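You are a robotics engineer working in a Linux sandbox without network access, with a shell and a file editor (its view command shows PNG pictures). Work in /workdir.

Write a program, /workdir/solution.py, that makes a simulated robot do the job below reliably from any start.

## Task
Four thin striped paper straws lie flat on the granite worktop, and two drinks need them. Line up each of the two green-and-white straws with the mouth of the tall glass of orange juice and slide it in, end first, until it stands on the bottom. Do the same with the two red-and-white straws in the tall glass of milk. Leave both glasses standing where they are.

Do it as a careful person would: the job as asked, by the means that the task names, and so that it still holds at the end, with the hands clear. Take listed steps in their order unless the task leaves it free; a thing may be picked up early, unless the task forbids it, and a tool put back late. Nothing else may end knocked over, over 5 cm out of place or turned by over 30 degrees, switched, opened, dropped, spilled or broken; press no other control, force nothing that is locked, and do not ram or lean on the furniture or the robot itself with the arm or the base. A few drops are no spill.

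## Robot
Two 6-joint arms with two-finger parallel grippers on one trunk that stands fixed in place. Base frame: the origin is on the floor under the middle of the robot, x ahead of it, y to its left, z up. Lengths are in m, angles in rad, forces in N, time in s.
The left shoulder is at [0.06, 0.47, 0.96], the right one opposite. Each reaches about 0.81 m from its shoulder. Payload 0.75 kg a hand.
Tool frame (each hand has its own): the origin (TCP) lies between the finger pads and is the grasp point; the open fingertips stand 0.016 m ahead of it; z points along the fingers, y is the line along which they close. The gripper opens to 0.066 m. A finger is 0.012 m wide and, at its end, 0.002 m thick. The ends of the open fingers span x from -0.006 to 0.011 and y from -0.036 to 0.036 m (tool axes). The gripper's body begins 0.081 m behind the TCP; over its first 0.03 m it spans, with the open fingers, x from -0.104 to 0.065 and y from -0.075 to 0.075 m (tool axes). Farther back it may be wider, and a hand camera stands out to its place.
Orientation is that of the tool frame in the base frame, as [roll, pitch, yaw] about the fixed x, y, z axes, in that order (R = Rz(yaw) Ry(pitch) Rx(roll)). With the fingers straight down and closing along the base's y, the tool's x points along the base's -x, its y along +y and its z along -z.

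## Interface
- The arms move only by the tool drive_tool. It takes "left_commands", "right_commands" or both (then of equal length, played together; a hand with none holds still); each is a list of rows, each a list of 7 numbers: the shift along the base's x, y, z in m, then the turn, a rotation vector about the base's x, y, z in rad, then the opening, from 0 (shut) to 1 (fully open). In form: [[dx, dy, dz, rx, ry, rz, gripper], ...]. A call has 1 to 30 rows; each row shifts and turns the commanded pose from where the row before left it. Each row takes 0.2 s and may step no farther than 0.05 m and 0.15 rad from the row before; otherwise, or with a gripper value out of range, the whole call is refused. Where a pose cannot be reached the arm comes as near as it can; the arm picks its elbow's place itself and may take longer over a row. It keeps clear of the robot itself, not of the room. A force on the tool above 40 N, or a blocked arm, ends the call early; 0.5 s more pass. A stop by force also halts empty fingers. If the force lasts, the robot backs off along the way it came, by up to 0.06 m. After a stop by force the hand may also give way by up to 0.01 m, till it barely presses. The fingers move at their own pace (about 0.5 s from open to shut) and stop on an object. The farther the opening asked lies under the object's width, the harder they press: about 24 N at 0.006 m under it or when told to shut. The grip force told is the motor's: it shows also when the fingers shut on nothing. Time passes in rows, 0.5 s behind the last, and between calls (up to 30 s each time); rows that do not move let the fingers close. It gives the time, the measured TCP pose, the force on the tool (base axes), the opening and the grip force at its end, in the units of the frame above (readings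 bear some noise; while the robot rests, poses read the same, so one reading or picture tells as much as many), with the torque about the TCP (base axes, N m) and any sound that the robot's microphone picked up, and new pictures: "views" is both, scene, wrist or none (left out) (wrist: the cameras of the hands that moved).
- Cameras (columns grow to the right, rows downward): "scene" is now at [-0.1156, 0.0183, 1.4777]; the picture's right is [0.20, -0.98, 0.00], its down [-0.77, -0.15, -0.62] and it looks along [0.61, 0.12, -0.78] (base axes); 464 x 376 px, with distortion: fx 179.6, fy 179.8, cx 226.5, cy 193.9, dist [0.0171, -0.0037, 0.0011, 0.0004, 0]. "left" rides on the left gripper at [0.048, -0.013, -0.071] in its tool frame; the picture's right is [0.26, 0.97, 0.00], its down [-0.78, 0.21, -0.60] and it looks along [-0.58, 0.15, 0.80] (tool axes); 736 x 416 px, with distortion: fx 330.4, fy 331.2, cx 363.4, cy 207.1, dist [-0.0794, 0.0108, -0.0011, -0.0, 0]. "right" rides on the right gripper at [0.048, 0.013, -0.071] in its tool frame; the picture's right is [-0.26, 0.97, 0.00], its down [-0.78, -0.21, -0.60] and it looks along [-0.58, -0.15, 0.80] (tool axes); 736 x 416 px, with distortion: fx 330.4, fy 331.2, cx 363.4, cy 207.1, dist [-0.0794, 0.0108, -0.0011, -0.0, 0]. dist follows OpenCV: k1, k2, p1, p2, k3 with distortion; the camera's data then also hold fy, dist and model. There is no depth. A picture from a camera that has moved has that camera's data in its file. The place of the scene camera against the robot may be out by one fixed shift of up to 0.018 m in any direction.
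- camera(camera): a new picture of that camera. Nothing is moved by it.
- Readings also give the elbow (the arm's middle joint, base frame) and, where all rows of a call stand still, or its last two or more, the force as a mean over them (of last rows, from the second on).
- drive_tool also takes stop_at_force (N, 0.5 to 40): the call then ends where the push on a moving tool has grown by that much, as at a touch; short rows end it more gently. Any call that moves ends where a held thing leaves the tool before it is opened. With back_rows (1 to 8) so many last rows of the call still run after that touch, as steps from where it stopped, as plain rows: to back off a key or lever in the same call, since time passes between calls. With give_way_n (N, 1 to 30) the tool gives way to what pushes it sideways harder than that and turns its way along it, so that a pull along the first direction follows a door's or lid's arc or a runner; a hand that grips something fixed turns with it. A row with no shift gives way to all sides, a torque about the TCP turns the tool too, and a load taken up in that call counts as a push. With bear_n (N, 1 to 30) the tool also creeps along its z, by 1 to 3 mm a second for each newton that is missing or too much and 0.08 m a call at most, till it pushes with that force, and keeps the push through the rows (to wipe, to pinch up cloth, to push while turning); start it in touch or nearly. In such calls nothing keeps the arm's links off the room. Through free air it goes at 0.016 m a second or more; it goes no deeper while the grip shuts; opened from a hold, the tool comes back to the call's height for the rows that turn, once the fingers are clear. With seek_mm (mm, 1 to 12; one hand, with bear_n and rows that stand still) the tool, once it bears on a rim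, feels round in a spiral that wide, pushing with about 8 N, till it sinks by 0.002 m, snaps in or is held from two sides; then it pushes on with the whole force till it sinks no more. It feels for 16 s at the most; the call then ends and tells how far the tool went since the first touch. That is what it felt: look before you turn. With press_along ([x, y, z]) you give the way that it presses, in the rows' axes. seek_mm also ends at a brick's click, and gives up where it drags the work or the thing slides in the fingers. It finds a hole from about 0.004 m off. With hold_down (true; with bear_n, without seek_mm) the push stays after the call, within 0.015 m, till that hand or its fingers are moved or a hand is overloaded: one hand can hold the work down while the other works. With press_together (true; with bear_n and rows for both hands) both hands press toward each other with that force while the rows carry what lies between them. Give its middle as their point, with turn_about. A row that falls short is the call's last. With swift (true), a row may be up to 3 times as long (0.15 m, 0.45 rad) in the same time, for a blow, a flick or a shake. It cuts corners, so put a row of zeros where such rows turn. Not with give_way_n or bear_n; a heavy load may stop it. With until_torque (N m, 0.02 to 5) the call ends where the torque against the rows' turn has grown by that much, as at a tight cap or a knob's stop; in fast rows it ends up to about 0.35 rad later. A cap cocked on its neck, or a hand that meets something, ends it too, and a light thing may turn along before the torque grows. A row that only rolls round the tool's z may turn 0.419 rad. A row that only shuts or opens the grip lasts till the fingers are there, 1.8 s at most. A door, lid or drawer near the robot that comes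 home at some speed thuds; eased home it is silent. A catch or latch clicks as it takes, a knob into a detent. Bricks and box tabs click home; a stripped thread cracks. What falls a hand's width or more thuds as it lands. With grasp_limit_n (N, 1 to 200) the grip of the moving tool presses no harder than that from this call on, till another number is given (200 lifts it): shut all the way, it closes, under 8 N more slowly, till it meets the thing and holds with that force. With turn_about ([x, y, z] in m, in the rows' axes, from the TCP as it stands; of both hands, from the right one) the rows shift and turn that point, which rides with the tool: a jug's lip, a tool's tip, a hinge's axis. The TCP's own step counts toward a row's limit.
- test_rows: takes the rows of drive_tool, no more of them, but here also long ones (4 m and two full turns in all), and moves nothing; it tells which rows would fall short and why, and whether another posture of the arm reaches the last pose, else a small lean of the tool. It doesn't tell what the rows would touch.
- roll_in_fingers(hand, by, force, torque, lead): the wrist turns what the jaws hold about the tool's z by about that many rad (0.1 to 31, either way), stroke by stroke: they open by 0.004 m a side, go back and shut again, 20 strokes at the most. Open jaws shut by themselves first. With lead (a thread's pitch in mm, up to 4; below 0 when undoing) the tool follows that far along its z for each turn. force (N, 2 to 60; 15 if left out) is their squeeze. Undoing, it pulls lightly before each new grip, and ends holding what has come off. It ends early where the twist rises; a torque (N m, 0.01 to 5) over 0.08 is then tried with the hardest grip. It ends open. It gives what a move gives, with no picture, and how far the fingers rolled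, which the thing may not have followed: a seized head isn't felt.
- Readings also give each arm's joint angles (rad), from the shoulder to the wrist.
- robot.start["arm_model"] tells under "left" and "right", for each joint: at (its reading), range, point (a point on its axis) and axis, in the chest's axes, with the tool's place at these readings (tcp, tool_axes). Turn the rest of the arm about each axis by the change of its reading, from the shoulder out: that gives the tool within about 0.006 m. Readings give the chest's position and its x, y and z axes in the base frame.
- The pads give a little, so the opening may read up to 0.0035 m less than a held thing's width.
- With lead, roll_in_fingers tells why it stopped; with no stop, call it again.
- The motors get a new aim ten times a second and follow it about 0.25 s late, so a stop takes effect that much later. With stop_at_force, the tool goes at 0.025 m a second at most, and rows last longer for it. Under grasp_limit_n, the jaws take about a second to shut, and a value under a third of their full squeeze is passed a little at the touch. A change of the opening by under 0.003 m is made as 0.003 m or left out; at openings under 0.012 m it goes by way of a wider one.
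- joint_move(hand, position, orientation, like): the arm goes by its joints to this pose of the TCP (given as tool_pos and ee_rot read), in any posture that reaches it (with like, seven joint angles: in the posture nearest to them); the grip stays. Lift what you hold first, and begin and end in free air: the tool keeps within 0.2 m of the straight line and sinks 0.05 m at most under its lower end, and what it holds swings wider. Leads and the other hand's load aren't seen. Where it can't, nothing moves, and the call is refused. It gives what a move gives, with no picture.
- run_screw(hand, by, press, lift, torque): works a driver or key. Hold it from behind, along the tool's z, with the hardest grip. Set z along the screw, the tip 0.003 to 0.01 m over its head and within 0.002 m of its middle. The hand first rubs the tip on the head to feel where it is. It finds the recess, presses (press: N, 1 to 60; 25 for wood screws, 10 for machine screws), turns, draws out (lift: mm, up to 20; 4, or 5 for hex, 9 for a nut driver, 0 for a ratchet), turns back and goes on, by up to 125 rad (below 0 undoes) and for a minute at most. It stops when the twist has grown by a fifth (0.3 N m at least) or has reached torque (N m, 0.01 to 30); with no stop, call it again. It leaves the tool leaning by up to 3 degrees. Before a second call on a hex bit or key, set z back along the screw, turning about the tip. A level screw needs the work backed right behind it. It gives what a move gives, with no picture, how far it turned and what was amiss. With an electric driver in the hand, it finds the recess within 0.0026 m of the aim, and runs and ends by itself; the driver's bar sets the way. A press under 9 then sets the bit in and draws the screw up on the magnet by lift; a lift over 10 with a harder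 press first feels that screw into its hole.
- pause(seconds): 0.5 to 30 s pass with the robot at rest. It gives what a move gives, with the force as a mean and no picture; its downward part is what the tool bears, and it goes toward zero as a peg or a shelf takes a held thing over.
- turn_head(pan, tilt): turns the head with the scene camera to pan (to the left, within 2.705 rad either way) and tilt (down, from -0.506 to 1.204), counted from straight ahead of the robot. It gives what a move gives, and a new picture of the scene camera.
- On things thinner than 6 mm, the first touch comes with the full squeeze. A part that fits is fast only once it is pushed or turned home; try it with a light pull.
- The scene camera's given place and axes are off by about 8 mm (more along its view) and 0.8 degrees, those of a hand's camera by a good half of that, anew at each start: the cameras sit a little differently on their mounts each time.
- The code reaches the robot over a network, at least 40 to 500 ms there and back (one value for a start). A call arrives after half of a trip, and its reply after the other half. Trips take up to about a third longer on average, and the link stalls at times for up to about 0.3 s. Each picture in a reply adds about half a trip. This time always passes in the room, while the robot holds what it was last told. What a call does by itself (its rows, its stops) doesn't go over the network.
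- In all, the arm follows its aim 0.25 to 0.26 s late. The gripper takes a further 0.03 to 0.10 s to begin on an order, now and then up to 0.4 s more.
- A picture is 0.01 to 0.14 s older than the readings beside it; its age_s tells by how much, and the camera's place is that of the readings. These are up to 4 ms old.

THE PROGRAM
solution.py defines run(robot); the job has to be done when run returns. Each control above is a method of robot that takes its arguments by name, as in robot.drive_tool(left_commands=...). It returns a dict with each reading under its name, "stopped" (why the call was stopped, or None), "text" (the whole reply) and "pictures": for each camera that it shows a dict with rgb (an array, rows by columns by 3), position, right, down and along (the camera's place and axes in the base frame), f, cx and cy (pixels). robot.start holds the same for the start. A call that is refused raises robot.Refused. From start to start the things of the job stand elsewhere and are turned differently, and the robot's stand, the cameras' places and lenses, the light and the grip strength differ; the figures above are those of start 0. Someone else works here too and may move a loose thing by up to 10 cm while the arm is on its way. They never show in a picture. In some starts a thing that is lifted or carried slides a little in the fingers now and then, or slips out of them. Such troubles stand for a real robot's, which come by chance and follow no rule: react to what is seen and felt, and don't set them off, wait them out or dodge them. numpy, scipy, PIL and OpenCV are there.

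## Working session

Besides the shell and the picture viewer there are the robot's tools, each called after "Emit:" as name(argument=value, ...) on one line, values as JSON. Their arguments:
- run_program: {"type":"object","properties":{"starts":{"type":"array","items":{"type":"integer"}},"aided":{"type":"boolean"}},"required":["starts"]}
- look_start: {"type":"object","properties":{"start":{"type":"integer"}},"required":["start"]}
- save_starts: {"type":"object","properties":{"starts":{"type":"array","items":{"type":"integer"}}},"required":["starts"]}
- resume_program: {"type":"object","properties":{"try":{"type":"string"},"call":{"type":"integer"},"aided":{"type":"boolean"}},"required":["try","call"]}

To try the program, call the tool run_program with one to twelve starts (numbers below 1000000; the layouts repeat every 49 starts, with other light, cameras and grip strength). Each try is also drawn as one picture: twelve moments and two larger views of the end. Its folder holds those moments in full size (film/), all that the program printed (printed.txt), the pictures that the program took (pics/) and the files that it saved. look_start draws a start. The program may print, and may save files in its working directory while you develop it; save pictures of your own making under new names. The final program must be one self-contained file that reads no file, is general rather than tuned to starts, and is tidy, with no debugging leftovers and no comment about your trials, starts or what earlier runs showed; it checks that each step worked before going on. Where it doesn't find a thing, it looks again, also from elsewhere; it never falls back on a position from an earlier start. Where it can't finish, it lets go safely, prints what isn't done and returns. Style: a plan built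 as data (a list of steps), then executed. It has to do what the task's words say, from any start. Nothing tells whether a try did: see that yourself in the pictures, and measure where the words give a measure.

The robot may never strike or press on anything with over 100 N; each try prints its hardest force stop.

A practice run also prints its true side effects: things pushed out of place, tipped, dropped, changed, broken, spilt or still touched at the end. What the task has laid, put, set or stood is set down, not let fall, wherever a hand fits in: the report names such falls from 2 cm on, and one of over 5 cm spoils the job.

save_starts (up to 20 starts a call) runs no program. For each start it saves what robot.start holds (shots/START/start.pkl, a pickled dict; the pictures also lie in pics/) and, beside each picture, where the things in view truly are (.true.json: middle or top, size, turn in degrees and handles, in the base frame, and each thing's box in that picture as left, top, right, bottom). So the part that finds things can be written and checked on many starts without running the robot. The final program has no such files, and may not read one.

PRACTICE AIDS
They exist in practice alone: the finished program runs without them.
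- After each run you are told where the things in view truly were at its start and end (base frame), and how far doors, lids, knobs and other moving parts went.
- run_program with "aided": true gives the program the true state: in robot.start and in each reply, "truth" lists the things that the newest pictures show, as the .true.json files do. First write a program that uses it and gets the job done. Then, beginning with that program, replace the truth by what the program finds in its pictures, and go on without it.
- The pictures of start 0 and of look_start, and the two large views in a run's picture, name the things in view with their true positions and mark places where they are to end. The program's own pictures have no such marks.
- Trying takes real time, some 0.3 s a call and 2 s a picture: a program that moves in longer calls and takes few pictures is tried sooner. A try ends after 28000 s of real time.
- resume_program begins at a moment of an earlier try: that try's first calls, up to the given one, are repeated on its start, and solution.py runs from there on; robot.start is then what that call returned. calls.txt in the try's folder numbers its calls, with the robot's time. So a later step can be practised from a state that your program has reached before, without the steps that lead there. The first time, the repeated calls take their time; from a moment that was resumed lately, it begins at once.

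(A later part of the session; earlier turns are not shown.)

```bash
cd /workdir && cat src/f_job.py
```

```text
# ---------------------------------------------------------------- doing the job

# Joint readings of the left arm; the right one mirrors them.
PARK = np.array([0.19, -0.52, 1.57, 0.0, 2.05, 0.19])
SURVEY = np.array([[-0.40, -0.37, 1.50, 0, 1.96, -0.35], [-0.82, 0.29, 0.81, 0, 1.89, 0.10],
                   [-0.74, 0.35, 0.65, 0, 1.74, -1.70], [-0.27, -0.17, 1.36, 0, 1.31, 2.70],
                   [-0.70, 0.39, 0.63, 0, 1.27, 2.40]])
# A firm grip flattens a paper straw, and a force limit acts too late on so thin a thing.
# So the fingers are sent to just under its width, again and again till they press lightly.
NEAR_OPENING = 0.012
PINCH_WIDTHS = [0.0056, 0.0055] + [0.0054] * 6 + [0.0053] * 6 + [0.0052] * 4
HOLDING_FORCE, FAINT_FORCE = 0.9, 0.5
JOINT_FRICTION, ARM_STIFFNESS = 7.0, 2800.0  # N and N/m, at the tool
ATTEMPTS = 7


def mirrored(joints, arm):
    side = SIDE[arm.hand]
    return joints * [side, 1, 1, side, 1, side]


def glass_outline(mouth, radius=GLASS_RADIUS):
    ring = radius * heading(np.arange(6) * np.pi / 3)
    return np.concatenate([mouth + ring, mouth + ring[::2] + (BOTTOM + 0.02 - RIM) * UP])


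class Job:
    """The steps of the plan, and the moves and looks that they are made of."""

    def __init__(self, robot):
        self.robot = robot
        self.arms = [Arm(hand, robot.start) for hand in SIDE]
        self.scene = Scene(self.arms)
        self.worker, self.watcher = self.arms
        self.load_colour = None
        self.way = None
        self.trail = []  # the poses passed on the way down into a glass
        self.used_eyes = []  # where the present stage has looked from
        self.swings = itertools.cycle([0.0, 0.2, 0.1])
        self.counted = dict.fromkeys(DRINKS, 0)

    # -- moves

    def send(self, arm, poses, opening=None):
        """Command these tool poses (as the arm reads them), one after the other."""
        arm.asked_opening = arm.asked_opening if opening is None else opening
        grip = float(min(arm.asked_opening / FULL_OPENING, 1.0))
        rows = []
        for (start, start_axes), (position, axes) in zip([arm.sent, *poses], poses):
            shift, spin = position - start, turn_between(start_axes, axes)
            count = int(max(np.linalg.norm(shift) / 0.04, np.linalg.norm(spin) / 0.13)) + 1
            rows += [(np.r_[shift, spin] / count).tolist() + [grip]] * count
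        for first in range(0, len(rows), 30):
            part = rows[first:first + 30]
            try:
                reply = self.robot.drive_tool(**{arm.hand + "_commands": part})
            except self.robot.Refused as refusal:
                raise Trouble("a move was refused: %s" % refusal) from refusal
            for each in self.arms:
                each.update(reply)
            if reply["stopped"] or "out of reach" in reply["text"]:
                arm.sent = arm.read
                raise Trouble("the %s arm stopped: %s" % (arm.hand, reply["stopped"] or "out of reach"))
            for row in part:
                arm.sent = arm.sent[0] + row[:3], turn(row[3:6]) @ arm.sent[1]

    def grip(self, arm, opening):
        self.send(arm, [arm.sent], opening)

    def sweep(self, arm, nodes, opening=None):
        """Move evenly through these joint readings."""
        poses, last = [], inverse(arm.hand, *arm.sent)
        for node in nodes:
            positions, axes, _, _ = forward(arm.hand, along([last, node], 41))
            length = np.linalg.norm(np.diff(positions, axis=0), axis=1).max() * 40
            angle = np.linalg.norm(turn_between(axes[:-1], axes[1:]), axis=1).max() * 40
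            count = int(max(length / 0.039, angle / 0.128, np.abs(node - last).max() / 0.2)) + 1
            poses += zip(*forward(arm.hand, along([last, node], count + 1)[1:])[:2])
            last = node
        self.send(arm, poses, opening)

    def travel(self, arm, joints, opening=None):
        """Go to these true joint angles by a free way."""
        arm.asked_opening = arm.asked_opening if opening is None else opening
        self.sweep(arm, self.scene.route(arm, joints) - arm.errors[:6])

    def park(self, arm):
        joints = mirrored(PARK, arm) + arm.errors[:6]
        if np.abs(arm.joints - joints).max() > 0.2:
            self.travel(arm, joints, FULL_OPENING if arm.load is None else None)

    def nudge(self, arm, position, axes):
        """Move the command by what the tool lacks to this true pose, which makes up for its sag."""
        wanted = forward(arm.hand, arm.solve(position, axes) - arm.errors[:6])
        lead = np.clip(arm.sent[0] - arm.read[0], -0.03, 0.03)
        twist = np.clip(turn_between(arm.read[1], arm.sent[1]), -0.08, 0.08)
        self.send(arm, [(wanted[0] + lead, turn(twist) @ wanted[1])])

    def settle(self, arm, position, axes, tries=3):
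        """Nudge until the fingertips, or the free end of a held straw, are where they belong."""
        point = GRIP if arm.load is None else arm.load[1]
        for _ in range(tries):
            now, now_axes = arm.pose()
            miss = position + axes @ point - now - now_axes @ point
            if np.hypot(*miss[:2]) < 0.002 and abs(miss[2]) < 0.008:
                break
            self.nudge(arm, position, axes)

    def rise(self, arm, height):
        position, axes = arm.pose()
        self.nudge(arm, position + height * UP, axes)

    def feel_down(self, arm, position, axes, depth=0.01):
        """Lower the tool till it bears on something or is `depth` past this pose, then ease off.

        Gives the height over the pose at which it stopped.
        """
        height, friction = arm.pose()[0][2] - position[2], [JOINT_FRICTION]
        for _ in range(20):
            self.nudge(arm, position + (height - 0.004) * UP, axes)
            last, height = height, arm.pose()[0][2] - position[2]
            if last - height > 0.002:
                friction.append(arm.upward_force)
            push = arm.upward_force - np.median(friction)
            if height < -depth or (last - height < 0.001 and push > (5 if height < 0.01 else 15)):
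                ease = np.clip(arm.upward_force / ARM_STIFFNESS, 0.001, 0.008)
                self.send(arm, [(arm.sent[0] + ease * UP, arm.sent[1])])
                return height
        raise Trouble("the %s hand does not come down" % arm.hand)

    def lower_to_top(self, arm, position, axes):
        self.settle(arm, position + 0.012 * approach(axes), axes)
        if self.feel_down(arm, position, axes) > 0.01:
            raise Trouble("the fingers met something over the worktop")

    def feels_straw(self, arm):
        for _ in range(3):
            if arm.squeeze > FAINT_FORCE:
                return True
            self.grip(arm, arm.asked_opening)
        return False

    def close_on_straw(self, arm):
        for width in PINCH_WIDTHS:
            self.grip(arm, width)
            if arm.squeeze > HOLDING_FORCE and arm.opening < 2 * STRAW_RADIUS:
                return
            self.grip(arm, NEAR_OPENING)
        raise Trouble("the fingers missed the straw")

    # -- looks

    def picture(self, arm):
        picture = self.robot.camera(camera=arm.hand)["pictures"][arm.hand]
        view = View(arm, picture, self.scene.other(arm))
        if self.scene.worktop:
            self.scene.worktop.add(view)
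        return view

    def look_at(self, arm, points, other_poses=()):
        """A picture of these points, from a place that this stage has not used yet."""
        self.travel(arm, self.scene.viewpoint(arm, points, other_poses, self.used_eyes), FULL_OPENING)
        view = self.picture(arm)
        self.used_eyes = self.used_eyes[-2:] + [view.eye]
        return view

    def look_around(self):
        """Pictures of the whole worktop from both hands, from other places each time."""
        views, shift = [], next(self.swings) * np.array([1, -0.3, 0, 0, 0, -1])
        for arm in self.arms:
            self.park(self.scene.other(arm))
            for joints in SURVEY + shift:
                self.travel(arm, mirrored(joints, arm) + arm.errors[:6], FULL_OPENING)
                views.append(self.picture(arm))
        return views

    def note_lying(self, views, colour):
        """Bring the list of lying straws up to date with these views."""
        straws = []
        for straw in self.scene.lying[colour]:
            refined = refine_lying(views, colour, straw)
            if refined is not None or straw_shown(views, colour, straw)[1] < 0.25:
                straws.append(straw if refined is None else refined)
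        self.scene.lying[colour] = []
        for straw in straws + find_lying(views, colour):
            if not any(same_straw(straw, known) for known in self.scene.lying[colour]):
                self.scene.lying[colour].append(straw)

    def note_glass(self, views, drink):
        """Bring a glass's place up to date; gives how far it has shifted, or None if it is not seen."""
        mouth = find_glass(views, drink, self.scene.glasses[drink])
        if mouth is None:
            return None
        shift, self.scene.glasses[drink] = mouth - self.scene.glasses[drink], mouth
        self.scene.standing[drink] = [ends + shift for ends in self.scene.standing[drink]]
        return shift

    def note_standing(self, views, colour):
        drink, most = DRINKS[colour], 2 - len(self.scene.lying[colour])
        straws = find_standing(views, colour, self.scene.glasses[drink], most)
        self.counted[colour] = len(straws)
        # Straws that were put in but are not seen now are still kept clear of.
        unseen = self.scene.standing[drink] if len(straws) < most else []
        self.scene.standing[drink] = straws + unseen[:2]

    def held_straw(self):
        position, axes = self.worker.pose()
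        return position + self.worker.load @ axes.T

    def find_load(self, seen, above=0.0):
        """The straw in the worker's fingers, by the watcher's view and the worker's own, or None."""
        views = [seen, self.picture(self.worker)]
        return find_held(views, self.load_colour, self.worker.pose(), self.worker.load, above)

    def measure_load(self, seen):
        """Bring the straw's place in the fingers up to date; gives how far it has shifted."""
        load = self.find_load(seen, OVER_DRINK)
        if load is None:
            raise Trouble("the straw is not seen in the fingers")
        shift, self.worker.load = np.abs(load - self.worker.load).max(), load
        return shift

    def holds_straw(self):
        """Tell by the squeeze or, where that is too faint, by a look."""
        arm = self.worker
        if arm.load is not None and not self.feels_straw(arm):
            arm.load = self.find_load(self.look_at(self.watcher, along(self.held_straw(), 9)))
        return arm.load is not None

    def sight_straw(self, grasp, position, axes, straw):
        """Correct a grasp's pose, and the straw's ends, by a picture from close over them."""
        view = self.picture(grasp.arm)
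        seen = refine_lying([view], self.load_colour, straw)
        if seen is None or distance_to_segment(along(seen, 9)[1:-1], straw).max() > 0.008:
            self.note_lying([view], self.load_colour)
            raise Trouble("the straw is not where it was")
        swing = about(2, np.cross(unit(straw[1] - straw[0]), unit(seen[1] - seen[0]))[2])
        return seen[0] + swing @ (position - straw[0]), swing @ axes, seen

    # -- steps

    def unfold(self):
        for arm in self.arms:
            park = mirrored(PARK, arm)
            self.sweep(arm, [np.r_[arm.joints[0], park[1:5], arm.joints[5]], park], FULL_OPENING)

    def survey(self):
        self.scene.worktop = None
        views = self.look_around()
        self.scene.worktop = Worktop(self.arms, views)
        glasses = {drink: find_glass(views, drink) for drink in DRINKS.values()}
        if any(mouth is None for mouth in glasses.values()):
            raise Trouble("a glass was not found")
        self.scene.glasses = glasses
        self.scene.lying = {colour: find_lying(views, colour) for colour in DRINKS}

    def inspect_glass(self, colour):
        if self.worker.load is not None:
            return
        mouth = self.scene.glasses[DRINKS[colour]]
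        points = np.r_[glass_outline(mouth), glass_outline(mouth + 0.06 * UP, 0.05)[:6]]
        views = [self.look_at(arm, points) for arm in self.arms]
        self.note_glass(views, DRINKS[colour])
        self.note_standing(views, colour)

    def take_stock(self, colour):
        """Search for a straw that is neither lying, nor held, nor standing where it was seen."""
        def missing():
            return 2 - len(self.scene.lying[colour]) - self.counted[colour] - (self.worker.load is not None)

        if missing() > 0 and self.worker.load is None:
            self.inspect_glass(colour)
            if missing() > 0:
                views = self.look_around()
                for each, drink in DRINKS.items():
                    self.note_glass(views, drink)
                    self.note_lying(views, each)

    def pick_up(self, colour):
        if self.worker.load is not None:
            if self.load_colour == colour:
                return
            self.lay_down()
        scene, straws = self.scene, self.scene.lying[colour]
        if not straws:
            raise Trouble("no %s straw was found on the worktop" % colour)
        self.withdraw()
        grasp = scene.best_grasp(straws, DRINKS[colour], self.arms)
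        if grasp is not None:
            self.pinch(grasp, colour)
            return
        grasps = [grasp for arm in self.arms for straw in straws
                  for grasp in scene.grasps(arm, straw, (0.03, 0.06, 0.09))]
        if not grasps:
            raise Trouble("no %s straw is within reach" % colour)
        self.pinch(min(grasps, key=lambda grasp: grasp.cost), colour)
        self.lay_down()
        raise Trouble("the straw first had to be laid within better reach")

    def pinch(self, grasp, colour):
        arm, scene = grasp.arm, self.scene
        self.worker, self.watcher, self.load_colour = arm, scene.other(arm), colour
        (position, axes), straw = grasp.pose, grasp.straw
        scene.failed_pinches.append(position)
        self.travel(arm, arm.solve(position + HOVER * approach(axes), axes), LOOK_OPENING)
        for height, opening in ((HOVER, LOOK_OPENING), (0.025, PINCH_OPENING)):
            arm.asked_opening = opening
            self.settle(arm, position + height * approach(axes), axes, 2)
            position, axes, straw = self.sight_straw(grasp, position, axes, straw)
        self.lower_to_top(arm, position, axes)
        self.grip(arm, NEAR_OPENING)
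        if abs(axes[2, 1]) > 0.1:
            self.feel_down(arm, position, axes)  # Closing has lifted the lower one of leaning fingers.
        self.close_on_straw(arm)
        self.rise(arm, 0.025)
        if not self.feels_straw(arm):
            raise Trouble("the straw did not come up with the fingers")
        arm.load = grasp.load
        scene.lying[colour] = [each for each in scene.lying[colour] if each is not grasp.straw]
        scene.failed_pinches.pop()
        self.rise(arm, HOVER)

    def lay_down(self):
        arm, colour = self.worker, self.load_colour
        self.park(self.watcher)
        position, axes = self.scene.resting_place(arm, arm.load, DRINKS[colour])
        self.travel(arm, arm.solve(position + HOVER * UP, axes))
        self.settle(arm, position + 0.03 * UP, axes)
        self.lower_to_top(arm, position, axes)
        self.scene.lying[colour].append(position + arm.load @ axes.T)
        self.grip(arm, LOOK_OPENING)
        arm.load = None
        self.rise(arm, HOVER + 0.02)
        self.note_lying([self.picture(arm)], colour)

    def line_up(self, colour):
        arm, scene, drink = self.worker, self.scene, DRINKS[colour]
        self.park(self.watcher)
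        way = self.way = scene.insertion(arm, arm.load, drink)
        if way is None:
            self.lay_down()
            raise Trouble("the straw does not go in as it was held")
        self.travel(arm, arm.solve(*way.pose(arm.load, 0.0)))
        self.settle(arm, *way.pose(arm.load, 0.0))
        points = np.r_[glass_outline(scene.glasses[drink]), along(self.held_straw(), 7)[2:],
                       way.feet[1] + np.outer([0.08, 0.11, 0.14], unit(way.leans[1]))]
        ahead = [arm.solve(*way.pose(arm.load, 1.0)), arm.solve(*way.retreat(arm.load))]
        seen = self.look_at(self.watcher, points, ahead)
        shift, slip = self.note_glass([seen], drink), self.measure_load(seen)
        if shift is None:
            self.note_glass([self.look_at(self.watcher, glass_outline(scene.glasses[drink], 0.12))], drink)
        if shift is None or np.linalg.norm(shift) > 0.01:
            raise Trouble("the glass of %s is not where it was" % drink)
        if slip > 0.02:
            raise Trouble("the straw has shifted in the fingers")
        way.feet += shift
        self.settle(arm, *way.pose(arm.load, 0.0))

    def descend(self, shares):
        for share in shares:
            self.trail.append(self.worker.pose())
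            self.settle(self.worker, *self.way.pose(self.worker.load, share), 2)

    def foot_in_glass(self, drink):
        return np.linalg.norm((self.held_straw()[1] - self.scene.glasses[drink])[:2]) < BORE_RADIUS + 0.002

    def enter(self, colour):
        self.descend((0.1, 0.25))
        seen = self.picture(self.watcher)
        shift, slip = self.note_glass([seen], DRINKS[colour]), self.measure_load(seen)
        if slip > 0.02 or (shift is not None and np.linalg.norm(shift) > 0.01):
            raise Trouble("the straw or the glass has shifted")
        if not self.foot_in_glass(DRINKS[colour]):
            raise Trouble("the straw has missed the mouth")

    def slide_down(self, colour):
        arm = self.worker
        self.descend((0.45, 0.65, 0.82, 0.93))
        self.feel_down(arm, *self.way.pose(arm.load, 1.0), depth=0.003)
        self.measure_load(self.picture(self.watcher))
        if self.held_straw()[1, 2] > BOTTOM + 0.008:
            raise Trouble("the straw stopped short of the bottom")

    def let_go(self, colour):
        arm = self.worker
        self.scene.standing[DRINKS[colour]].append(self.held_straw()[::-1])
        position, axes = arm.pose()
        self.send(arm, [arm.sent] * 3, RELEASE_OPENING)
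        arm.load, self.trail = None, []
        self.nudge(arm, position + self.way.withdrawal, axes)
        self.grip(arm, FULL_OPENING)

    def check_standing(self, colour, count):
        self.note_standing([self.picture(arm) for arm in self.arms], colour)
        if self.counted[colour] < count:
            raise Trouble("the straw is not seen standing in the glass")

    def withdraw(self):
        for arm in (self.worker, self.watcher):
            self.park(arm)

    # -- after trouble

    def recover(self):
        """Bring the working hand back into free air, and find out whether it has its straw."""
        arm = self.worker
        while self.trail:
            self.settle(arm, *self.trail.pop(), 1 if self.trail else 3)
        if arm.pose()[0][2] < TOP + HOVER:
            if arm.load is None:
                self.grip(arm, PINCH_OPENING)
            self.rise(arm, HOVER + 0.02)
        self.holds_straw()

    def give_up(self):
        if self.worker.load is not None:
            self.lay_down()

    def attempt(self, name, action, *arguments):
        """Do one step; tells whether it worked."""
        try:
            getattr(self, action)(*arguments)
        except Trouble as trouble:
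            print("%s: %s" % (name, trouble))
            return False
        return True

    def carry_out(self, stage):
        """Do a stage's steps, from the first one again after trouble; tells whether it is done."""
        self.used_eyes = []
        for _ in range(ATTEMPTS):
            for step in stage.steps:
                if not self.attempt(stage.name, *step):
                    break
                if step is stage.steps[-1] or (stage.count and self.counted[stage.colour] >= stage.count):
                    return True
            self.attempt(stage.name, "recover")
        self.attempt(stage.name, "give_up")
        return False


@dataclass
class Stage:
    """Steps to be done in order; they end early once `count` straws of `colour` stand in their glass."""
    name: str
    steps: list
    colour: str = None
    count: int = 0


def build_plan():
    def straw_steps(colour, count):
        actions = ("take_stock", "pick_up", "line_up", "enter", "slide_down", "let_go")
        return [(action, colour) for action in actions] + [("check_standing", colour, count)]

    plan = [Stage("raise the hands", [("unfold",)]), Stage("survey the worktop", [("survey",)])]
    plan += [Stage("stand %s straw %d in the %s" % (colour, count, drink),
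                   straw_steps(colour, count), colour, count)
             for colour, drink in DRINKS.items() for count in (1, 2)]
    plan += [Stage("see both %s straws in the %s" % (colour, drink),
                   [("inspect_glass", colour)] + straw_steps(colour, 2), colour, 2)
             for colour, drink in DRINKS.items()]
    return plan + [Stage("take the hands clear", [("withdraw",)])]


def run(robot):
    job = Job(robot)
    for stage in build_plan():
        if (stage.count and not job.scene.glasses) or not job.carry_out(stage):
            print("not done:", stage.name)
```

```bash
cd /workdir && cat src/e_plan.py
```

```text
# ---------------------------------------------------------------- choosing the moves

LOOK_OPENING, PINCH_OPENING, RELEASE_OPENING = 0.036, 0.026, 0.018
HOVER, ENTRY_HEIGHT = 0.06, 0.03


def shortfall(value, wanted):
    """Cost that is zero from `wanted` upward and one at zero."""
    return (np.maximum(wanted - value, 0) / wanted) ** 2


def frame(first, second):
    """Axes whose first is `first` and whose second is as near to `second` as can be."""
    third = unit(np.cross(first, second))
    return np.stack(np.broadcast_arrays(first, np.cross(third, first), third), -1)


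def holding_pose(load, far_end, axis, pointing):
    """Tool pose that puts the held straw's free end at `far_end`, its gripped end toward `axis`."""
    axes = frame(axis, pointing) @ frame(unit(load[0] - load[1]), UP).T
    return far_end - axes @ load[1], axes


def approach(axes):
    """The direction nearest to straight up along which a straw stays midway between the fingers."""
    return unit(UP - axes[..., 2:, 1] * axes[..., 1])


@dataclass
class Grasp:
    arm: Arm
    straw: np.ndarray
    pose: tuple
    load: np.ndarray
    cost: float


@dataclass
class Insertion:
    """The way of the straw's foot from over the mouth to the bottom, and how it leans."""
    feet: np.ndarray
    leans: np.ndarray
    pointing: np.ndarray
    cost: float = 0.0

    def pose(self, load, share):
        foot, lean = (ends[0] + share * (ends[1] - ends[0]) for ends in (self.feet, self.leans))
        return holding_pose(load, foot, unit(lean), self.pointing)

    @property
    def withdrawal(self):
        return 0.06 * UP - 0.04 * self.pointing

    def retreat(self, load):
        position, axes = self.pose(load, 1.0)
        return position + self.withdrawal, axes


class Scene:
    """Where the things are, and which moves fit between them."""

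    def __init__(self, arms):
        self.arms = arms
        self.worktop = None
        self.glasses = {}
        self.lying = {colour: [] for colour in DRINKS}
        self.standing = {drink: [] for drink in DRINKS.values()}
        self.failed_pinches = []

    def other(self, arm):
        return next(other for other in self.arms if other is not arm)

    def gaps(self, arm, joints, opening, load=None, other_poses=()):
        """Clearance of the arm from known things, from the other arm, from clutter and from the top."""
        centres, radii = arm.balls(joints, opening)
        hand = len(hand_balls(opening))
        if load is not None:
            position, axes = arm.pose(joints)
            straw = position[..., None, :] + along(load, 9) @ np.swapaxes(axes, -1, -2)
            centres, radii = np.concatenate([straw, centres], -2), np.r_[[0.005] * 9, radii]
            hand += 9
        height = centres[..., 2]
        things = np.ones(height.shape) if self.glasses else height - RIM
        for mouth in self.glasses.values():
            aside = np.linalg.norm(centres[..., :2] - mouth[:2], axis=-1) - GLASS_RADIUS
            things = np.minimum(things, np.hypot(np.maximum(aside, 0), np.maximum(height - RIM, 0)))
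        for straw in itertools.chain(*self.standing.values()):
            things = np.minimum(things, distance_to_segment(centres, straw) - STRAW_RADIUS)

        robot = np.ones(height.shape)
        robot[..., :hand] = np.hypot(np.maximum(centres[..., :hand, 0] - 0.13, 0),
                                     np.maximum(height[..., :hand] - 1.05, 0))
        other = self.other(arm)
        for other_joints in [other.joints, *other_poses]:
            tip, axes, elbow, wrist = forward(other.hand, other_joints)
            body = tip - 0.1 * axes[:, 2]
            for ends, radius in (((elbow, wrist), 0.05), ((wrist, tip), 0.05),
                                 ((body - 0.05 * axes[:, 0], body + 0.001 * axes[:, 0]), 0.085)):
                robot = np.minimum(robot, distance_to_segment(centres, ends) - radius)

        room = map_lookup(self.worktop.to_clutter, centres) if self.worktop else 0
        clutter = np.hypot(room, np.maximum(height - TOP - CLUTTER_HEIGHT, 0))
        return [(gap - radii).min(-1) for gap in (things, robot, clutter, height - TOP)]

    @staticmethod
    def strain(arm, joints):
        """Cost of joints near their limits; prohibitive beyond them."""
        read = joints - arm.errors[:6]
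        margin = np.minimum(read - JOINT_LOW, JOINT_HIGH - read)
        near = shortfall(margin, np.array([0.2, 0.05, 0.3, 0.2, 0.15, 0.15])).sum(-1)
        return np.minimum(near, 20) + 100 * (margin.min(-1) < 0)

    def route(self, arm, goal):
        """Joint angles to pass on the way to the goal, ending with it."""
        start, opening = arm.joints, max(arm.opening, arm.asked_opening)
        shares = np.linspace(0, 1, 37)
        blend = np.maximum(1 - np.abs(3 * shares[:, None] - np.arange(4)), 0)
        straight = along([start, goal], 4)

        def nodes(detour):
            return straight + np.pad(detour.reshape(-1, 2, 6), ((0, 0), (1, 1), (0, 0)))

        def clearance(joints):
            things, robot, clutter, top = self.gaps(arm, joints, opening, arm.load)
            return np.minimum(np.minimum(things, robot - 0.01), top), clutter

        def score(detour):
            joints = blend @ nodes(detour)
            firm, clutter = clearance(joints)
            steps = np.linalg.norm(np.diff(joints, axis=1) * [1, 1, 0.7, 0.3, 0.4, 0.2], axis=-1)
            risk = 30 * shortfall(firm, 0.05) + 6 * shortfall(clutter, 0.03)
            off_range = ~arm.reaches(nodes(detour)[:, 1:3]).all(-1)
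            return -((steps * (1 + risk[:, 1:] + risk[:, :-1])).sum(-1) + 100 * off_range)

        detour = np.zeros(12)
        ends = clearance(np.array([start, goal]))[0]
        firm, clutter = clearance(blend @ straight)
        if firm.min() < min(0.05, ends.min() - 0.001) or clutter.min() < min(0.02, *clutter[[0, -1]]):
            spread = np.tile([0.2, 0.25, 0.2, 0.3, 0.3, 0.5], 2)
            detour = best_fit(score, np.vstack([detour, scatter(detour, spread, 200),
                                                scatter(detour, spread / 3, 100)]), 8)
        if clearance(blend @ nodes(detour)[0])[0].min() < min(0.012, ends.min() - 0.004):
            raise Trouble("there is no free way for the %s arm" % arm.hand)
        return nodes(detour)[0, 1:]

    def pinch_cost(self, arm, position, axes, straw):
        """Cost of lowering the open fingers to these poses and of raising them again."""
        back = HOVER * approach(axes)
        joints = arm.solve(position + np.array([0 * back, back / 2, back, 0 * back + HOVER * UP]), axes)
        things, robot, clutter, _ = self.gaps(arm, joints, PINCH_OPENING)
        cost = self.strain(arm, joints) + 8 * shortfall(things, 0.035) + 2 * shortfall(clutter, 0.02)
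        cost = (cost + 100 * ((things < 0.008) | (robot < 0.01))).max(0)
        for failed in self.failed_pinches:
            cost = cost + 3 * (np.linalg.norm(position - failed, axis=-1) < 0.02)
        for other in itertools.chain(*self.lying.values()):
            if other is not straw:
                for aside in (-0.5, 0, 0.5):
                    finger = position + axes @ (GRIP + [0, aside * PINCH_OPENING, 0])
                    cost = cost + 10 * shortfall(distance_to_segment(finger, other), 0.018)
        return cost

    def grasps(self, arm, straw, stubs=(0.02, 0.027)):
        """The ways to pinch a lying straw, `stubs` from an end, the cheapest first."""
        end, stub, pitch, roll = (grid.ravel() for grid in np.meshgrid(
            [0, 1], stubs, np.radians([0, -10, 10, -20, 20, -30, 30]),
            np.radians([0, -8, 8, -15, 15, -22, 22])))
        axis = unit(straw[1 - end] - straw[end])
        axes = frame(-axis, -UP) @ about(0, roll - np.pi / 2) @ about(1, -pitch)
        position = straw[end] + stub[:, None] * axis - axes @ GRIP
        cost = (self.pinch_cost(arm, position, axes, straw) + (pitch / 0.35) ** 2 + (roll / 0.2) ** 2
                + 0.5 * (stub != stubs[0]))
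        return [Grasp(arm, straw, (position[i], axes[i]),
                      (straw[[end[i], 1 - end[i]]] - position[i]) @ axes[i], cost[i])
                for i in np.argsort(cost) if cost[i] < 100]

    def insertion(self, arm, load, drink):
        """The cheapest way to slide the held straw into the glass, or None."""
        mouth, others = self.glasses[drink], self.standing[drink]
        outward = np.arctan2(*(mouth - SHOULDER[arm.hand])[1::-1])
        shares = np.array([0, 0.18, 0.4, 0.6, 0.8, 1.0])[:, None, None]

        def build(choice):
            pointing = heading(outward + choice[..., 0])
            entry, crossing, seat = (choice[..., i:i + 1] * pointing
                                     + choice[..., i + 1:i + 2] * np.cross(UP, pointing)
                                     for i in (2, 4, 6))
            first, last = UP - choice[..., 1:2] * pointing, UP + (crossing - seat) / (RIM - BOTTOM)
            feet = np.array([mouth + entry + ENTRY_HEIGHT * first, mouth + seat + (BOTTOM - RIM) * UP])
            return Insertion(feet, np.array([first, last]), pointing)

        def cost(choice):
            way = build(choice)
            position, axes = way.pose(load, shares)
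            joints = arm.solve(np.concatenate([position, [way.retreat(load)[0]]]), axes[[*range(6), 5]])
            things, robot, clutter, _ = self.gaps(arm, joints, RELEASE_OPENING)
            total = (self.strain(arm, joints) + 8 * shortfall(things, 0.022) + shortfall(clutter, 0.02)
                     + 100 * ((things < 0.003) | (robot < 0.01))).max(0)
            total += 100 * (np.abs(np.diff(joints, axis=0)).max((0, 2)) > 0.8)
            foot, top = (position + axes @ end for end in load[::-1])
            to_rim = np.clip((RIM - foot[..., 2:]) / (top - foot)[..., 2:], 0, 1)
            for point, weight in ((foot, 4), (foot + to_rim * (top - foot), 6)):
                wall = BORE_RADIUS - STRAW_RADIUS - np.linalg.norm((point - mouth)[1:, :, :2], axis=-1)
                total += (weight * shortfall(wall, 0.022) + 100 * (wall < 0.004)).max(0)
            for other in others:
                apart = distance_to_segment(along([foot, top], 25), other).min((0, 1)) - 2 * STRAW_RADIUS
                total += 8 * shortfall(apart, 0.014)
                tipping = (way.leans[1] - UP) @ unit((other[1] - other[0]) * [1, 1, 0])
                total += 1.5 * np.minimum(shortfall(-tipping, 0.03), 4)
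            if not others:
                # The first straw is to tip away from the hand, which leaves room for the second.
                total += 1.5 * np.minimum(shortfall(choice[:, 4] - choice[:, 6], 0.012), 2)
            change = np.linalg.norm(way.leans[1] - way.leans[0], axis=-1)
            return total + 0.2 * choice[:, 0] ** 2 + 2 * choice[:, 1] ** 2 + 3 * change ** 2

        choice = best_fit(lambda choice: -cost(choice),
                          scatter(np.r_[0, 0.1, np.zeros(6)], [0.8, 0.15] + [0.007] * 6, 700), 12)
        way = build(choice)
        way.cost = cost(choice[None])[0]
        return way if way.cost < 100 else None

    def best_grasp(self, straws, drink, arms):
        """The grasp of one of these straws from which it goes best into the glass, or None."""
        best, lowest, known = None, 40.0, {}
        options = [grasp for arm in arms for straw in straws for grasp in self.grasps(arm, straw)
                   if np.linalg.norm(self.glasses[drink] - SHOULDER[arm.hand]) < 0.85]
        for grasp in sorted(options, key=lambda grasp: grasp.cost):
            if grasp.cost + 1 > lowest:
                break
            key = (grasp.arm, *np.round(grasp.load[1] / 0.004))
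            if key not in known:
                way = self.insertion(grasp.arm, grasp.load, drink)
                known[key] = way.cost if way else np.inf
            if grasp.cost + known[key] < lowest:
                best, lowest = grasp, grasp.cost + known[key]
        return best

    def resting_place(self, arm, load, drink):
        """Tool pose that lays the held straw on bare granite, where it can be taken for the glass."""
        x, y, yaw = (grid.ravel() for grid in np.meshgrid(
            np.arange(0.33, 0.6, 0.035), np.arange(-0.35, 0.36, 0.035), np.arange(16) * np.pi / 8))
        ends = lying_ends(x, y, yaw)
        points = along(np.swapaxes(ends, 0, 1), 9)
        room = map_lookup(self.worktop.room, points).min(0)
        for other in itertools.chain(*self.lying.values()):
            room = np.minimum(room, distance_to_segment(points, other).min(0))
        for mouth in self.glasses.values():
            room = np.minimum(room, np.linalg.norm((points - mouth)[..., :2], axis=-1).min(0) - 0.05)
        position, axes = holding_pose(load, ends[:, 1], -heading(yaw), -UP)
        cost = self.pinch_cost(arm, position, axes, None) + 20 * shortfall(room, 0.06) + 100 * (room < 0.01)
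        taker = min(self.arms, key=lambda one: np.linalg.norm(self.glasses[drink] - SHOULDER[one.hand]))
        reach = np.linalg.norm((ends - SHOULDER[taker.hand])[..., :2], axis=-1).min(1)
        best = np.argmin(cost + 60 * np.maximum(np.abs(reach - 0.42) - 0.08, 0))
        if cost[best] >= 100:
            raise Trouble("there is no place to lay the straw down")
        return position[best], axes[best]

    def viewpoint(self, arm, points, other_poses=(), avoid=()):
        """Joint angles from which the arm's camera sees these points well, away from `avoid`."""
        middle, (eye, eye_axes) = points.mean(0), arm.true_mount()
        free = np.float32(~arm.finger_mask(FULL_OPENING))
        free = cv2.erode(free, disc(3), borderValue=0)
        other = self.other(arm)
        balls = [other.balls(joints, other.opening) for joints in [other.joints, *other_poses[:1]]]
        balls += [(mouth + np.outer([-0.12, -0.08, -0.04, 0, 0.04], UP), [GLASS_RADIUS] * 5)
                  for mouth in self.glasses.values() if np.linalg.norm((mouth - middle)[:2]) > 0.05]
        blockers, sizes = (np.concatenate(part) for part in zip(*balls))
        inward = np.arctan2(*(middle - SHOULDER[arm.hand])[1::-1])

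        def build(choice):
            bearing, dip, distance, roll, tip = np.moveaxis(choice, -1, 0)
            sight = np.cos(dip)[..., None] * heading(inward + bearing) - np.sin(dip)[..., None] * UP
            camera = frame(sight, -UP)[..., [2, 1, 0]] * [-1, 1, 1] @ about(2, roll) @ about(0, tip)
            axes, place = camera @ eye_axes.T, middle - distance[..., None] * sight
            return arm.solve(place - axes @ eye, axes), place, camera

        def cost(choice):
            joints, place, camera = build(choice)
            sights = points - place[:, None]
            seen = sample(free, (arm.lens.pixels(sights @ camera) - 1.5) / 4)
            towards = blockers - place[:, None]
            ahead = np.clip(towards @ np.swapaxes(unit(sights), 1, 2), 0,
                            np.linalg.norm(sights, axis=-1)[:, None])
            seen *= ((towards ** 2).sum(-1)[..., None] - ahead ** 2 > sizes[:, None] ** 2).all(1)
            things, robot, clutter, top = self.gaps(arm, joints, FULL_OPENING, None, other_poses)
            total = 12 * (1 - seen.mean(-1)) + self.strain(arm, joints)
            for gap in (things, robot, clutter, top):
                total += 8 * shortfall(gap, 0.07) + 100 * (gap < 0.03)
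            for old in avoid:
                total += 6 * shortfall(np.linalg.norm(place - old, axis=-1), 0.2)
            total += 3 * shortfall(place[:, 2] - RIM, 0.2) + 0.05 * np.abs(joints - arm.joints).sum(-1)
            return total + ((choice[:, 2] - 0.32) / 0.12) ** 2 + ((choice[:, 1] - 0.7) / 0.6) ** 2

        guesses = scatter(np.array([0, 0.7, 0.36, 0, 0]), [0.7, 0.25, 0.07, 2.0, 0.2], 1000)
        choice = best_fit(lambda choice: -cost(choice), guesses, 10)
        if cost(choice[None])[0] >= 100:
            raise Trouble("the %s camera finds no place to look from" % arm.hand)
        return build(choice)[0]
```

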